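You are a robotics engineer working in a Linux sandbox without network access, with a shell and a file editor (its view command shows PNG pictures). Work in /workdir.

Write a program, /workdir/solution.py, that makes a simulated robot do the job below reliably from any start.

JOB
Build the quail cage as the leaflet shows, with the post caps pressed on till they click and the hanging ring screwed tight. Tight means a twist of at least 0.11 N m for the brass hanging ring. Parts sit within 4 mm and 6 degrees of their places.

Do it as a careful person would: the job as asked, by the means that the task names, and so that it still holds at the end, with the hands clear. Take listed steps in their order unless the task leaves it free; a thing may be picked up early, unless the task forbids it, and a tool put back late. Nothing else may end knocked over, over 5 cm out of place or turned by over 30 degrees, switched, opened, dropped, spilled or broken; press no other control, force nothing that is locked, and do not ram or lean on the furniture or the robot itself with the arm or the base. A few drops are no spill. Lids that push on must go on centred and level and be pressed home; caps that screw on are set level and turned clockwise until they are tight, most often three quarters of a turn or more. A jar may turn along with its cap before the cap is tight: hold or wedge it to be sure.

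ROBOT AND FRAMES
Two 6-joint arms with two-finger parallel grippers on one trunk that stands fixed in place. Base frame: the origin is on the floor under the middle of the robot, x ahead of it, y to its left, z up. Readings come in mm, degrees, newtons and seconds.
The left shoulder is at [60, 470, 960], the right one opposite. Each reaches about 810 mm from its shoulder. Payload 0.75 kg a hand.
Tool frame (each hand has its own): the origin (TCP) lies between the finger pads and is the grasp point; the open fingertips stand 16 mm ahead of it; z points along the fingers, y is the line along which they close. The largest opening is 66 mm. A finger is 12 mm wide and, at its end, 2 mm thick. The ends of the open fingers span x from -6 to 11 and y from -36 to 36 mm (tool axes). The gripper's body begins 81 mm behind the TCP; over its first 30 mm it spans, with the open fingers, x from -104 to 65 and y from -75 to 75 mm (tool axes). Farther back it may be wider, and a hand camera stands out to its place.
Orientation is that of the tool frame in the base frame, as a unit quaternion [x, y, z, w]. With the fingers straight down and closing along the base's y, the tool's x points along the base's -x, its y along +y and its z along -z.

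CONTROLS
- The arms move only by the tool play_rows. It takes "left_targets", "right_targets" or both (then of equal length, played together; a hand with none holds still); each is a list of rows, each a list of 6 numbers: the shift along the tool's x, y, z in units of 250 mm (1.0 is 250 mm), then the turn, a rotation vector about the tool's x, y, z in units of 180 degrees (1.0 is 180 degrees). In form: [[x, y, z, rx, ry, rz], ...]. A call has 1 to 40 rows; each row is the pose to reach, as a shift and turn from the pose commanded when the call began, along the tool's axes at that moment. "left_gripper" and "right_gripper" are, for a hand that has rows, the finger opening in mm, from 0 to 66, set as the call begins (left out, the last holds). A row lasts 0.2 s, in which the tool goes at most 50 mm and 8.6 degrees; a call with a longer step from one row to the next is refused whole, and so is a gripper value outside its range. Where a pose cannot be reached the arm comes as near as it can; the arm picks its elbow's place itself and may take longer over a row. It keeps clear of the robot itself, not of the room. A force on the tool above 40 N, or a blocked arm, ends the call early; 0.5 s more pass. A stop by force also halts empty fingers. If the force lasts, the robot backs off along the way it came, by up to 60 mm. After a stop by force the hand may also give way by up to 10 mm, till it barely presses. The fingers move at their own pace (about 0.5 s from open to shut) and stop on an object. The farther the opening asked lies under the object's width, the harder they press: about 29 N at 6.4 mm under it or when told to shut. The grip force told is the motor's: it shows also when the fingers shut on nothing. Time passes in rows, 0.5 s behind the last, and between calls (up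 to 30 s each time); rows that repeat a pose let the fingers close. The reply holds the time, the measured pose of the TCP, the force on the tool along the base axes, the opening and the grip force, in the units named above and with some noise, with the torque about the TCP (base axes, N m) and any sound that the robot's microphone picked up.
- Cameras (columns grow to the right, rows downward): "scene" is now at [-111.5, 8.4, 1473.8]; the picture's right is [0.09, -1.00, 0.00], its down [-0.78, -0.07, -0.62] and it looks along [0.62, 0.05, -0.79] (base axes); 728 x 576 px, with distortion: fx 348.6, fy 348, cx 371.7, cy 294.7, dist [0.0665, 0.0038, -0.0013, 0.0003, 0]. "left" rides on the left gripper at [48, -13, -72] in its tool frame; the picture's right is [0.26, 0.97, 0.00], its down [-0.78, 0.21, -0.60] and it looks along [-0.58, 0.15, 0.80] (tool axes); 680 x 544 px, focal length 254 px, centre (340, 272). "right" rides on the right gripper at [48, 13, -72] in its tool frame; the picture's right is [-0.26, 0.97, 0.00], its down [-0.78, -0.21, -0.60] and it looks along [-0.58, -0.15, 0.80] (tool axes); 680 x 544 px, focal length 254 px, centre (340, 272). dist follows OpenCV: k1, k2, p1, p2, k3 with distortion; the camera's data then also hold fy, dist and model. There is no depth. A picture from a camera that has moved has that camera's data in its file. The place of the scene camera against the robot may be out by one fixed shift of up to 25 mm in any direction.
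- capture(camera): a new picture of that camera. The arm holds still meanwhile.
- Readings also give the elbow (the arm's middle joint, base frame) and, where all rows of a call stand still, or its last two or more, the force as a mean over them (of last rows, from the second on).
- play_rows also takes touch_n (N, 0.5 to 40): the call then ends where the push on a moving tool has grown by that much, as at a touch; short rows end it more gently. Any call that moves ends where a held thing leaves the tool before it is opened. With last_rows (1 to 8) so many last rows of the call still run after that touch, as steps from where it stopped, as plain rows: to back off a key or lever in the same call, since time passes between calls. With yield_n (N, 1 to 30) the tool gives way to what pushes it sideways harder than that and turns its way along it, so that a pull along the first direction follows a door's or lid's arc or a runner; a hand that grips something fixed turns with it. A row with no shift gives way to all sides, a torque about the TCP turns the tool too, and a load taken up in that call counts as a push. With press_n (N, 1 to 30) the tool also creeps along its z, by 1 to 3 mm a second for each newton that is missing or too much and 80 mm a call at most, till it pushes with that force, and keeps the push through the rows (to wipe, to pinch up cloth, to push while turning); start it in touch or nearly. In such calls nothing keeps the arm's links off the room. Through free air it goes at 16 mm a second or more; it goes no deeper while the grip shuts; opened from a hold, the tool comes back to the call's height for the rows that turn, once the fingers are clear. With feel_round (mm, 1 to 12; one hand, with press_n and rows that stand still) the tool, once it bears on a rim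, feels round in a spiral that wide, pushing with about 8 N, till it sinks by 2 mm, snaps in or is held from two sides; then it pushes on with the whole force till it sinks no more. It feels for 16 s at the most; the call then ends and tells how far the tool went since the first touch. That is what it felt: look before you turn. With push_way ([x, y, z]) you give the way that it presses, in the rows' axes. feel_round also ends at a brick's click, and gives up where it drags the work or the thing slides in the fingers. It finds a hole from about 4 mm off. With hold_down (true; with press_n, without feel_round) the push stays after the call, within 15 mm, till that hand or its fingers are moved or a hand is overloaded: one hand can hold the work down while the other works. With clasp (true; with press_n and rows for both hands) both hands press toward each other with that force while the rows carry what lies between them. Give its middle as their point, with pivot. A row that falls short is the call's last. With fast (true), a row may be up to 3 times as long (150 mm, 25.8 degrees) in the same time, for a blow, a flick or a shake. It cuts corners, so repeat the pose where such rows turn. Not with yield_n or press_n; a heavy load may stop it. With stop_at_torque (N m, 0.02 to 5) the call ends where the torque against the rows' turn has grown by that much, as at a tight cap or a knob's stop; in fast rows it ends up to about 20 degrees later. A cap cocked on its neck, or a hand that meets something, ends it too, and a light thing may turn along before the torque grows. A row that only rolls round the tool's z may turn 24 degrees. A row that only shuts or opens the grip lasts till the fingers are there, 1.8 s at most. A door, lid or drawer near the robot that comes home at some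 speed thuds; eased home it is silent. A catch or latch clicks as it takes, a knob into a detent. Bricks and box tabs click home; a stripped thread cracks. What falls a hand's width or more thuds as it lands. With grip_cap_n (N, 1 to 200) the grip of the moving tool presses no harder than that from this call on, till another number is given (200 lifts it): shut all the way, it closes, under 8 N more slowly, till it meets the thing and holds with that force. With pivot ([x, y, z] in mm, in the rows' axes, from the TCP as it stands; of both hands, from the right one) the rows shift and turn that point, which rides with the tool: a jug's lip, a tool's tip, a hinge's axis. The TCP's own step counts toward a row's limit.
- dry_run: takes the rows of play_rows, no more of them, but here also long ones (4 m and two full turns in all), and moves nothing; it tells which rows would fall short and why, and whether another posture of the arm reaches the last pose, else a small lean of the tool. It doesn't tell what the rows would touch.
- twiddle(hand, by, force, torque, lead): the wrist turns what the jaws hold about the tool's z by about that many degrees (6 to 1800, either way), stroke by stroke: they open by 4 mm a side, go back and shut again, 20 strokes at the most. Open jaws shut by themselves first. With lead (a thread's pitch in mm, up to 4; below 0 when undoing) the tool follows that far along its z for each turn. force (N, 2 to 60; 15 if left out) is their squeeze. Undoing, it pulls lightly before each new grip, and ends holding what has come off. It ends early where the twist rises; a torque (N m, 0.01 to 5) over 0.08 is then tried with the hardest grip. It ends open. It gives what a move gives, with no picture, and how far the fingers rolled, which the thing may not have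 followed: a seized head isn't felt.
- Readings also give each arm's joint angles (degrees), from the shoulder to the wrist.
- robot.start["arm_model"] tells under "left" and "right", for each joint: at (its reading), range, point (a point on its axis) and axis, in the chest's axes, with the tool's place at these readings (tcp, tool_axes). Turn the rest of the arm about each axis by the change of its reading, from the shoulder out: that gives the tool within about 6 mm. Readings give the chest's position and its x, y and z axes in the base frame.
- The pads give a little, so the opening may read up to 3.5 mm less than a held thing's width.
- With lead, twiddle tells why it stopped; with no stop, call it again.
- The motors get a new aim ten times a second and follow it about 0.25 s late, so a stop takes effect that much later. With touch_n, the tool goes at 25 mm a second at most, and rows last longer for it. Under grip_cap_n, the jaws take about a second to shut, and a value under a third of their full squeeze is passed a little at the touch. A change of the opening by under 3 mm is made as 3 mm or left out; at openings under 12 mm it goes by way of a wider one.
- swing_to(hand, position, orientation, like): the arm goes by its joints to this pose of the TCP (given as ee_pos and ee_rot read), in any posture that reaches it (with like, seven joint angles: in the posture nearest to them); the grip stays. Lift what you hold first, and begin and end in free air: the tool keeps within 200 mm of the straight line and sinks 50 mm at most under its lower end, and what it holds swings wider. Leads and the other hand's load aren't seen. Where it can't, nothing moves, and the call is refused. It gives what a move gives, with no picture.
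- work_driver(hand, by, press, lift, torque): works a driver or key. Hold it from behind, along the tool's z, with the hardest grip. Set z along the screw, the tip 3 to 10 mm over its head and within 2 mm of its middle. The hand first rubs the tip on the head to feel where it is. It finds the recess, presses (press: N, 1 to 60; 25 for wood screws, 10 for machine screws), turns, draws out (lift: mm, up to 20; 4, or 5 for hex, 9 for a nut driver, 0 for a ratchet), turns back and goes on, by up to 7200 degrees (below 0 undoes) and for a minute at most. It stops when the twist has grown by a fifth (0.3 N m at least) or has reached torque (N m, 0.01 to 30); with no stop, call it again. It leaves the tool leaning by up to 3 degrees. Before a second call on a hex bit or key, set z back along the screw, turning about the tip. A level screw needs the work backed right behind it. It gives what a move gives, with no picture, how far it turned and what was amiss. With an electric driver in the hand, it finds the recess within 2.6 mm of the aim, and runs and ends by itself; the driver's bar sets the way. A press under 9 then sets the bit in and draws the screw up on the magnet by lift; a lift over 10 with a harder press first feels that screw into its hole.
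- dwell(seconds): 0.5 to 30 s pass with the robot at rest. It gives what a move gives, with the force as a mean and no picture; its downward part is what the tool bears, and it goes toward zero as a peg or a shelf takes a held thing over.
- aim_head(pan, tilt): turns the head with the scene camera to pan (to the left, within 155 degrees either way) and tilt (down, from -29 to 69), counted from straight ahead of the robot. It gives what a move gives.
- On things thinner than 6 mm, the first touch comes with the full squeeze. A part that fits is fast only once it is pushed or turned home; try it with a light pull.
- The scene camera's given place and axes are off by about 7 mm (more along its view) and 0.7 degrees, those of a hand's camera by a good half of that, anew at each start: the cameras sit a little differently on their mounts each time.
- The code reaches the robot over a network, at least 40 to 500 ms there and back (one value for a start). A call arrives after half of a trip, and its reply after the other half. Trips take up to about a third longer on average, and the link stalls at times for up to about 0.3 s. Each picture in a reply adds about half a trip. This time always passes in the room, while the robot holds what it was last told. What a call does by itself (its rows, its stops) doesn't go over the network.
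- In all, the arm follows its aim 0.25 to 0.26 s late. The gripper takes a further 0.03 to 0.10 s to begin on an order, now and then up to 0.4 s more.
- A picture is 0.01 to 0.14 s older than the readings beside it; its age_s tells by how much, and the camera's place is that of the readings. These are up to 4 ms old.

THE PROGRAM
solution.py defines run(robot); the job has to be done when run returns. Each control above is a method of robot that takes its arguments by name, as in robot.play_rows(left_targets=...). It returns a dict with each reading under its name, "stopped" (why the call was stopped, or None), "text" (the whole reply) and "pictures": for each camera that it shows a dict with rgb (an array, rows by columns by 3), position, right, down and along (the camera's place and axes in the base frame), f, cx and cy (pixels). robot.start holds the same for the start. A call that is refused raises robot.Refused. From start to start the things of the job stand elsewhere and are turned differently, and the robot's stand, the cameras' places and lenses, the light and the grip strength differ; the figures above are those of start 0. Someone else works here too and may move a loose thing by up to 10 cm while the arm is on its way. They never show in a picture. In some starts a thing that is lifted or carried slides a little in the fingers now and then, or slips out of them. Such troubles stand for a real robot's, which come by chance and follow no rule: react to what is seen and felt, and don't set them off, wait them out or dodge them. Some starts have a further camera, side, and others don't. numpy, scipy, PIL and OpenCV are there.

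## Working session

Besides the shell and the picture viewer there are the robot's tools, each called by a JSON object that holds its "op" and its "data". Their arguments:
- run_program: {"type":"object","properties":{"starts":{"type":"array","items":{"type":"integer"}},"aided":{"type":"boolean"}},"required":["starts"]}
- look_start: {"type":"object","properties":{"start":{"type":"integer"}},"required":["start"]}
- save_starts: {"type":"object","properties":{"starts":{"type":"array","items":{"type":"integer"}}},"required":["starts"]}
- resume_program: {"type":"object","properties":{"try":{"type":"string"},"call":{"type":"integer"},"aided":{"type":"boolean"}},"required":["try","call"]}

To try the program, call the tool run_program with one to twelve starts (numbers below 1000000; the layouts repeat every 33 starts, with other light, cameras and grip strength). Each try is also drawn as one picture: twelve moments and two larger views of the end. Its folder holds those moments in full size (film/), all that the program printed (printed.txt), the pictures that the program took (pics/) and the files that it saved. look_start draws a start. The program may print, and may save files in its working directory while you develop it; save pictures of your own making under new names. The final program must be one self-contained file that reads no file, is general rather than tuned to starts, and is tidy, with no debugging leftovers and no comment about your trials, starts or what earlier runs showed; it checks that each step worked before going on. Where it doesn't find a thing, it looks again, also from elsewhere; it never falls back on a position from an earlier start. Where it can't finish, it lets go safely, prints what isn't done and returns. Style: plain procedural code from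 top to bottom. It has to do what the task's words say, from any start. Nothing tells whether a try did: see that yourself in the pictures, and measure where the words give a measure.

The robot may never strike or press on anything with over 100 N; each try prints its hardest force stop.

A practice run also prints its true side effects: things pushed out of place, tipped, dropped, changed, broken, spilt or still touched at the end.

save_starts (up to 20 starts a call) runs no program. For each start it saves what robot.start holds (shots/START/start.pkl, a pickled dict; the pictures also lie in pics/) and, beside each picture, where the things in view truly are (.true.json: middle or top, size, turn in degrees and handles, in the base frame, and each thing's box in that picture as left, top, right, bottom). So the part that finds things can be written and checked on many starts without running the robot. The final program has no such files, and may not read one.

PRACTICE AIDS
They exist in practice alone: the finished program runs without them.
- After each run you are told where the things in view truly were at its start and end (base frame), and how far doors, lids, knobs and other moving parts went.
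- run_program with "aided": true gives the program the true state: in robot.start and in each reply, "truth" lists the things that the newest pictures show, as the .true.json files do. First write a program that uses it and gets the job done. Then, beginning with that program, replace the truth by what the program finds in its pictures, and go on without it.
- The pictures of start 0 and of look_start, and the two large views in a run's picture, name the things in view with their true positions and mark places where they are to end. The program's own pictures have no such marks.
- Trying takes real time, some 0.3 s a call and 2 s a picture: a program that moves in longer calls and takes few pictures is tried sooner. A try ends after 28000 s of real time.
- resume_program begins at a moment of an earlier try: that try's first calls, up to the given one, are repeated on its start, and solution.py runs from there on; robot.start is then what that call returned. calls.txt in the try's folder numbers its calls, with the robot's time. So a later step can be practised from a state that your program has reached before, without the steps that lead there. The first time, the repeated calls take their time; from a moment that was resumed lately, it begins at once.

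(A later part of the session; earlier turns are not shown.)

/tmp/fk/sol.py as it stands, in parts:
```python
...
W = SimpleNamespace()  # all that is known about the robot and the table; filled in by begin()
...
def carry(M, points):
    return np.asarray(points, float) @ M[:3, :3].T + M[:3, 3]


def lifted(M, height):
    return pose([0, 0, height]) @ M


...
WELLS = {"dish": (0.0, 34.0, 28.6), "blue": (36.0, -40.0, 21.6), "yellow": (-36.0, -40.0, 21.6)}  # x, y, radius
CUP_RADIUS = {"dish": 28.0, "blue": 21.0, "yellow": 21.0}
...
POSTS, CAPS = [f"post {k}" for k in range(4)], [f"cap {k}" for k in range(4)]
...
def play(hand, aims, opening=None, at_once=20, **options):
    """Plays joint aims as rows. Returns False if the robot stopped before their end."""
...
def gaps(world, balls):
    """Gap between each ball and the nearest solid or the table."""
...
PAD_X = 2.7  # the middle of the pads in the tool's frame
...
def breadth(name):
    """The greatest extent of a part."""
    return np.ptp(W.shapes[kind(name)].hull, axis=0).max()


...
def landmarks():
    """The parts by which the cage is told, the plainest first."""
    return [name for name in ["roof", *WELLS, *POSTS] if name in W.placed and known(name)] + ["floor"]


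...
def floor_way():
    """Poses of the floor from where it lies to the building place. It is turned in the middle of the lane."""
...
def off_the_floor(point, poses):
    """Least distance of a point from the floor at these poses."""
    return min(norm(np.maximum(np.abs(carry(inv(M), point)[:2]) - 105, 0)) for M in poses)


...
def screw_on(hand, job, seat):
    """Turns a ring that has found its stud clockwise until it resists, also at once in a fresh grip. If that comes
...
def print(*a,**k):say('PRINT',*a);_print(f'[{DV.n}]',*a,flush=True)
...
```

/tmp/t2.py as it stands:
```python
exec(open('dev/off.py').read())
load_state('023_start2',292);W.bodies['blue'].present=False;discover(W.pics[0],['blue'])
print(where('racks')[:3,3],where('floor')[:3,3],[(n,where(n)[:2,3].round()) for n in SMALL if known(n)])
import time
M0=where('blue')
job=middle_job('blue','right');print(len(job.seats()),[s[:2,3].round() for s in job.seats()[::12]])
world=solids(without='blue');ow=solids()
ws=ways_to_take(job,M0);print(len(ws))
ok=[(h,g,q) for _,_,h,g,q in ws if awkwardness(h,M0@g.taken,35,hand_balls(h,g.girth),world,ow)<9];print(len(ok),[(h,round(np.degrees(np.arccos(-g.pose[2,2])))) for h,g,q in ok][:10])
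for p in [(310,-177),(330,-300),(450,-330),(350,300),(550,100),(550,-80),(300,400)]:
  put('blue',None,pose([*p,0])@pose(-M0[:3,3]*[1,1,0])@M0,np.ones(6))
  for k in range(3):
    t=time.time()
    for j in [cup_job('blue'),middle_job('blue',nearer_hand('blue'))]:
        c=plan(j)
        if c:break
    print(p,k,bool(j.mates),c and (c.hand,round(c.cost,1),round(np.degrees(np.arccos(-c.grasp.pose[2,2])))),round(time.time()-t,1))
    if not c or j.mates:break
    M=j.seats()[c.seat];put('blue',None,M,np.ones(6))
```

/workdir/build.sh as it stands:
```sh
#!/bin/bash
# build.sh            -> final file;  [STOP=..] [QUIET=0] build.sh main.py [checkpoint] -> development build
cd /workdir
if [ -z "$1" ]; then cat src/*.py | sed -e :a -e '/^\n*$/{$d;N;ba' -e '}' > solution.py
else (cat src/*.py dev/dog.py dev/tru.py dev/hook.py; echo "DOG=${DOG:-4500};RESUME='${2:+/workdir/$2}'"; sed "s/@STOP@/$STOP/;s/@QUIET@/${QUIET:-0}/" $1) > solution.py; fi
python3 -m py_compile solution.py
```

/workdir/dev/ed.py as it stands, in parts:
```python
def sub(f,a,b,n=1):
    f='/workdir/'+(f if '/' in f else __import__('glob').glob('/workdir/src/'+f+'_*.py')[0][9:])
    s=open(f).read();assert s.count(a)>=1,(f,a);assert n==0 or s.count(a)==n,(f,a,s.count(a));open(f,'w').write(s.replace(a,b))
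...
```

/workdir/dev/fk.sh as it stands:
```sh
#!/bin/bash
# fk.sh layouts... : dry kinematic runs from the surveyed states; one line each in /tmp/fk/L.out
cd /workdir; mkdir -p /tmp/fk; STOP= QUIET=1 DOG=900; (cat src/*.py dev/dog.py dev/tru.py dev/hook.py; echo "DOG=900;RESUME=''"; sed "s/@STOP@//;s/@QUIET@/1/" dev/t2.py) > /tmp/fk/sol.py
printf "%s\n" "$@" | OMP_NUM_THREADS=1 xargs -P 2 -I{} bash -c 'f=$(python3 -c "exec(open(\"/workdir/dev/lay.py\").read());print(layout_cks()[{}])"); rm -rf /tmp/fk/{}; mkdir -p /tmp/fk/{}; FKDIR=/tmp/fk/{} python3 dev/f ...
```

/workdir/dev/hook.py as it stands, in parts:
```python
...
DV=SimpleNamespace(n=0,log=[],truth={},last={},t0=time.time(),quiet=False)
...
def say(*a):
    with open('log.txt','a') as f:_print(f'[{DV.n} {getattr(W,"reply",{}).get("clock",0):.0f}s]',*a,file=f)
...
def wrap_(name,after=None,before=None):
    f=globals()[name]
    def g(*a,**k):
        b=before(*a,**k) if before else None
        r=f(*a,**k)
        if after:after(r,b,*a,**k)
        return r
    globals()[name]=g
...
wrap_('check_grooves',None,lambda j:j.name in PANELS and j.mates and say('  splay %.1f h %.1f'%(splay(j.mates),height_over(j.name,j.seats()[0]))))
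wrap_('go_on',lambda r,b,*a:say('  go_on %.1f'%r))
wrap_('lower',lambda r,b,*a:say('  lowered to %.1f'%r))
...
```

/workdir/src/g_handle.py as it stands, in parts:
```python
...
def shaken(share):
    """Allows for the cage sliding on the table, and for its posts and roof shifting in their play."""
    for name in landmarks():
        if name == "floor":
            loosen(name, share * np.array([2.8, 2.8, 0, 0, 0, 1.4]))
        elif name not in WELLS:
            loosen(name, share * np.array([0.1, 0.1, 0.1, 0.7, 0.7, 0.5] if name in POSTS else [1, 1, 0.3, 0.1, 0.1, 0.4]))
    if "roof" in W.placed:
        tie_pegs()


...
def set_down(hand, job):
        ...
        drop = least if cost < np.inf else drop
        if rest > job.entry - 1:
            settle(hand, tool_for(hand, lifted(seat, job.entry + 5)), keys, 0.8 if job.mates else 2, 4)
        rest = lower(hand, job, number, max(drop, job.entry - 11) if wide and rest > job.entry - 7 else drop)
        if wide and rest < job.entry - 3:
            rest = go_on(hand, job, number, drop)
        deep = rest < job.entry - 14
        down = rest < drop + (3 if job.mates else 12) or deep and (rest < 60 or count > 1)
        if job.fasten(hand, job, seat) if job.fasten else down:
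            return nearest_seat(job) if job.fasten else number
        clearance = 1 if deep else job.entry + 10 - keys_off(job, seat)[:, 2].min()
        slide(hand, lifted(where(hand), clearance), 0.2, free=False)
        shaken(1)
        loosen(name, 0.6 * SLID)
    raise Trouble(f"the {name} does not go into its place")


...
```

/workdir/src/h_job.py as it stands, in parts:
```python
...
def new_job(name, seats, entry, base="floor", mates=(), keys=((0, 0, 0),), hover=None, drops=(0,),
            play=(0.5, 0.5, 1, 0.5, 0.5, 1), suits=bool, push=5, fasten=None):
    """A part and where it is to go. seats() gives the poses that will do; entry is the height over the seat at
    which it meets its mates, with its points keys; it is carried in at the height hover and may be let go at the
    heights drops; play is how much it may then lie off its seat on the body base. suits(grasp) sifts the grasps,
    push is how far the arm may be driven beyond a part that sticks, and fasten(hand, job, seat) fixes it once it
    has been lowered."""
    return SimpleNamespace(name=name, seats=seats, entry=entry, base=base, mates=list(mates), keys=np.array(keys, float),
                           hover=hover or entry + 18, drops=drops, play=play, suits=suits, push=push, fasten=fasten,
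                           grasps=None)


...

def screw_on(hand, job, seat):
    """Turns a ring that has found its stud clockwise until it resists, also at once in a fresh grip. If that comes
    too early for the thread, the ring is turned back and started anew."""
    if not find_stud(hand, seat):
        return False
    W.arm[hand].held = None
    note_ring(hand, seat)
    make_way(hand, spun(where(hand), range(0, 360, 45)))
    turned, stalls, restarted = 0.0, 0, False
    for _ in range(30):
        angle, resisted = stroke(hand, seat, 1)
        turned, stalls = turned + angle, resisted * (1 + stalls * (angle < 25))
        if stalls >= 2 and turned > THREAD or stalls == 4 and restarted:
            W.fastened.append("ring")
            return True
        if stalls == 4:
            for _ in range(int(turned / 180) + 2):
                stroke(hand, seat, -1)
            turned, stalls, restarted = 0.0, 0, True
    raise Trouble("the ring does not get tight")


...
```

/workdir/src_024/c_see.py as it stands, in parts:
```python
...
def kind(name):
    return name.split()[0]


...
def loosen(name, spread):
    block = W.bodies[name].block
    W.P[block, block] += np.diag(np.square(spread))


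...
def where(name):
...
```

View /workdir/runs/025_start67/film.png

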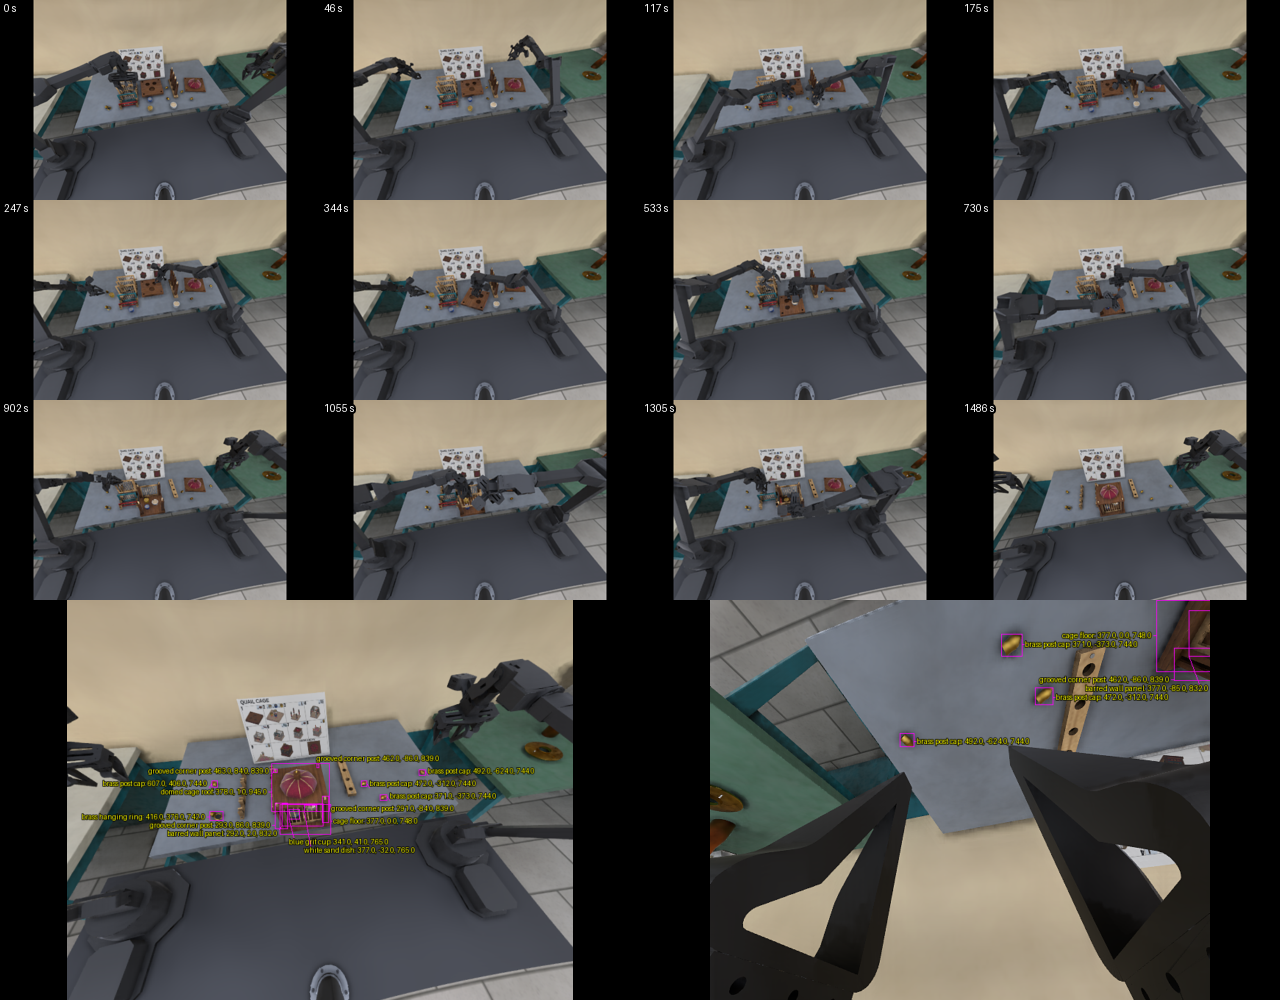

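```bash
cd /workdir; awk 'length>120{print FILENAME":"FNR": "$0}' src/*.py; cat src/*.py > /tmp/all.py; python3 - <<'EOF'
import ast,re,collections
s=open('/tmp/all.py').read();t=ast.parse(s)
names=[n.name for n in t.body if isinstance(n,ast.FunctionDef)]
print('dups',[k for k,v in collections.Counter(names).items() if v>1])
for n in t.body:
    if isinstance(n,ast.Assign):
        for x in n.targets:
            names+=[y.id for y in ast.walk(x) if isinstance(y,ast.Name)]
    if isinstance(n,(ast.Import,ast.ImportFrom)):names+=[a.asname or a.name for a in n.names]
used=collections.Counter(y.id for y in ast.walk(t) if isinstance(y,ast.Name) and isinstance(y.ctx,ast.Load))
print('unused',[n for n in names if not used[n]])
for f in ast.walk(t):
    if isinstance(f,ast.FunctionDef):
        st={y.id for y in ast.walk(f) if isinstance(y,ast.Name) and isinstance(y.ctx,ast.Store)}|{a.arg for a in f.args.args}
        ld={y.id for y in ast.walk(f) if isinstance(y,ast.Name) and isinstance(y.ctx,ast.Load)}
        if st-ld-{'_'}:print(f.name,st-ld-{'_'})
EOF
sed -n 1,60p src/a_arm.py
```

```text
src/g_handle.py:26:               + grasps_at([(0, 0, 16)], ROUND, (60, 75, 90, 125, 140), 60, 2 * r, cost=3) for name, r in CUP_RADIUS.items()}
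src/g_handle.py:56:             near, miss = (np.abs(x - PAD_X) < 9) & (z < 19), np.hypot(np.abs(x - PAD_X).clip(1.5) - 1.5, z.clip(12) - 12)
src/g_handle.py:63:                                           width=width, least=12, wide=width + 8, girth=width - 6, ajar=width + 13, cost=cost))
src/g_handle.py:167:             loosen(name, share * np.array([0.1, 0.1, 0.1, 0.7, 0.7, 0.5] if name in POSTS else [1, 1, 0.3, 0.1, 0.1, 0.4]))
src/h_job.py:13:     return SimpleNamespace(name=name, seats=seats, entry=entry, base=base, mates=list(mates), keys=np.array(keys, float),
src/h_job.py:142:     seats = [M for M in seats if gaps(world, np.c_[carry(lifted(M, 14), hull[::9]), np.full(len(hull[::9]), 12)]).min() > 0]
src/h_job.py:159:     return (off_the_floor(point, floor_way()[1:]) < min(off_the_floor(point, [where("floor")]) - 3, breadth(name) / 2 + 14)
dups []
unused ['run']
screw_on {'job'}
"""Builds the quail cage of the leaflet with two soft arms.

One Kalman filter holds the errors of the arms and cameras and the pose of every part. It is fed with
the parts' edges as found in the pictures. Units: mm, degrees, newtons; a pose is a 4 x 4 matrix.
"""
from contextlib import suppress
from functools import cache
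from types import SimpleNamespace

import cv2
import numpy as np

cv2.setNumThreads(1)
inv = np.linalg.inv
norm = np.linalg.norm
W = SimpleNamespace()  # all that is known about the robot and the table; filled in by begin()

# ---------------------------------------------------------------- poses

UP = np.array([0.0, 0.0, 1.0])


def turn(vector):
    """Rotation matrix of a rotation vector in degrees."""
    return cv2.Rodrigues(np.radians(np.array(vector, float)))[0]


def turn_of(R):
    """Rotation vector, in degrees, of a rotation matrix."""
    skew = np.array([R[2, 1] - R[1, 2], R[0, 2] - R[2, 0], R[1, 0] - R[0, 1]]) / 2
    size, cos = norm(skew), (np.trace(R) - 1) / 2
    if size < 1e-4 and cos < 0:
        return np.degrees(cv2.Rodrigues(np.array(R))[0].ravel())
    return skew * np.degrees(np.arctan2(size, cos)) / max(size, 1e-12)


def pose(place=(0, 0, 0), R=None):
    M = np.eye(4)
    M[:3, 3] = place
    if R is not None:
        M[:3, :3] = R
    return M


def flat(x, y, z, yaw=0.0):
    return pose([x, y, z], turn([0, 0, yaw]))


def yaw_of(M, axis=0):
    return np.degrees(np.arctan2(M[1, axis], M[0, axis]))


def wrap(angle, period=360.0):
    return (angle + period / 2) % period - period / 2


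def carry(M, points):
    return np.asarray(points, float) @ M[:3, :3].T + M[:3, 3]
```

```bash
cd /workdir; cat > /tmp/e2.py <<'EOF'
exec(open('dev/ed.py').read())
sub('g','''60, 2 * r, cost=3) for name, r in CUP_RADIUS.items()}''','''60, 2 * r, cost=3)
              for name, r in CUP_RADIUS.items()}''')
sub('g','''            near, miss = (np.abs(x - PAD_X) < 9) & (z < 19), np.hypot(np.abs(x - PAD_X).clip(1.5) - 1.5, z.clip(12) - 12)
''','''            near = (np.abs(x - PAD_X) < 9) & (z < 19)
            miss = np.hypot(np.abs(x - PAD_X).clip(1.5) - 1.5, z.clip(12) - 12)
''')
sub('g','''width=width, least=12, wide=width + 8, girth=width - 6, ajar=width + 13, cost=cost))''','''width=width, least=12, wide=width + 8, girth=width - 6, ajar=width + 13,
                                          cost=cost))''')
sub('g','''    for name in landmarks():
        if name == "floor":
            loosen(name, share * np.array([2.8, 2.8, 0, 0, 0, 1.4]))
        elif name not in WELLS:
            loosen(name, share * np.array([0.1, 0.1, 0.1, 0.7, 0.7, 0.5] if name in POSTS else [1, 1, 0.3, 0.1, 0.1, 0.4]))
''','''    play = dict(floor=[2.8, 2.8, 0, 0, 0, 1.4], post=[0.1, 0.1, 0.1, 0.7, 0.7, 0.5], roof=[1, 1, 0.3, 0.1, 0.1, 0.4])
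    for name in landmarks():
        if name not in WELLS:
            loosen(name, share * np.array(play[kind(name)]))
'''.replace('play','spreads').replace('spreads = dict(floor=[2.8, 2.8, 0, 0, 0, 1.4], post=[0.1, 0.1, 0.1, 0.7, 0.7, 0.5], roof=[1, 1, 0.3, 0.1, 0.1, 0.4])','spreads = dict(floor=[2.8, 2.8, 0, 0, 0, 1.4], post=[0.1, 0.1, 0.1, 0.7, 0.7, 0.5], roof=[1, 1, 0.3, 0.1, 0.1, 0.4])'))
sub('h','''    return SimpleNamespace(name=name, seats=seats, entry=entry, base=base, mates=list(mates), keys=np.array(keys, float),
                           hover=hover or entry + 18, drops=drops, play=play, suits=suits, push=push, fasten=fasten,
                           grasps=None)''','''    return SimpleNamespace(name=name, seats=seats, entry=entry, base=base, mates=list(mates), keys=np.array(keys),
                           hover=hover or entry + 18, drops=drops, play=play, suits=suits, push=push, fasten=fasten,
                           grasps=None)''')
sub('h','''    seats = [M for M in seats if gaps(world, np.c_[carry(lifted(M, 14), hull[::9]), np.full(len(hull[::9]), 12)]).min() > 0]
''','''    radii = np.full(len(hull[::9]), 12)
    seats = [M for M in seats if gaps(world, np.c_[carry(lifted(M, 14), hull[::9]), radii]).min() > 0]
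''')
sub('h','''    return (off_the_floor(point, floor_way()[1:]) < min(off_the_floor(point, [where("floor")]) - 3, breadth(name) / 2 + 14)
            or off_the_floor(point, [W.site]) < (50 if name in WELLS else 75))''','''    needed = min(off_the_floor(point, [where("floor")]) - 3, breadth(name) / 2 + 14)
    return (off_the_floor(point, floor_way()[1:]) < needed
            or off_the_floor(point, [W.site]) < (50 if name in WELLS else 75))''')
sub('h','def screw_on(hand, job, seat):','def screw_on(hand, seat):')
sub('h','fasten(hand, job, seat) fixes','fasten(hand, seat) fixes')
sub('g','job.fasten(hand, job, seat) if','job.fasten(hand, seat) if')
sub('dev/hook.py',"wrap_('go_on'","""DV.spoil=os.urandom(1)[0]<100;DV.rs=0
def _spoil(r,b,hand,job,*a):
    if job.name=='ring' and job.fasten and DV.spoil:
        DV.rs+=1
        if DV.rs==2:
            a=os.urandom(1)[0]/40;d=2.6*np.array([np.cos(a),np.sin(a)]);W.x[W.bodies['floor'].block][:2]+=d;say('SPOIL',d)
wrap_('sight',_spoil)
wrap_('go_on'""")
EOF
python3 /tmp/e2.py; awk 'length>120{print FILENAME":"FNR": "$0}' src/*.py; grep -n "\.keys" src/*.py | cut -c1-150; grep -n "def new_block" -A8 src/c_see.py; grep -n "def kind" -A3 src/*.py; dev/fk.sh 20 10; tail -n 2 /tmp/fk/20.out /tmp/fk/10.out; grep -h "SPOIL\|find_stud" /tmp/fk/20/log.txt /tmp/fk/10/log.txt
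```

```text
src/d_move.py:247:def route(hand, goal, opening=None, margin=15, steady=WELLS.keys() | {"roof", *POSTS, *PANELS}):
src/g_handle.py:237:    keys = carry(lifted(seat, job.entry), job.keys)
src/g_handle.py:307:    return carry(where(job.name), job.keys) - carry(seat, job.keys)
src/g_handle.py:376:    name, wide = job.name, len(job.keys) > 1
src/g_handle.py:389:        seat, keys = job.seats()[number], carry(inv(grasp_in(hand).pose), job.keys)
src/g_handle.py:415:            subject = subject_at(carry(where(name), job.keys), where(name), [2, 2, 4, 1, 1, 1])
src/g_handle.py:443:    points = np.vstack([job.keys, job.keys[0] + 30 * UP])
7:def new_block(spread):
8-    """Appends unknowns with these standard deviations to the filter and returns their slice."""
9-    block = slice(len(W.x), len(W.x) + len(spread))
10-    W.x = np.r_[W.x, np.zeros(len(spread))]
11-    W.P = np.pad(W.P, (0, len(spread)))
12-    W.P[block, block] = np.diag(np.square(spread))
13-    return block
14-
15-
src/c_see.py:16:def kind(name):
src/c_see.py-17-    return name.split()[0]
src/c_see.py-18-
src/c_see.py-19-
==> /tmp/fk/20.out <==
[831] FINISHED

==> /tmp/fk/10.out <==
[860] FINISHED
[782 1210s]   find_stud True 0.2 > 0.2
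[813 1253s]   find_stud True 0.0 > 0.0
```

```bash
cd /workdir; rm -rf src_026; cp -r src src_026; STOP= QUIET=1 DOG=9000 ./build.sh dev/t2.py && grep -n "^DOG" solution.py; df -h /workdir | tail -1
```

```text
2913:DOG=9000;RESUME=''
/dev/vda        252G   21G   61G  26% /
```

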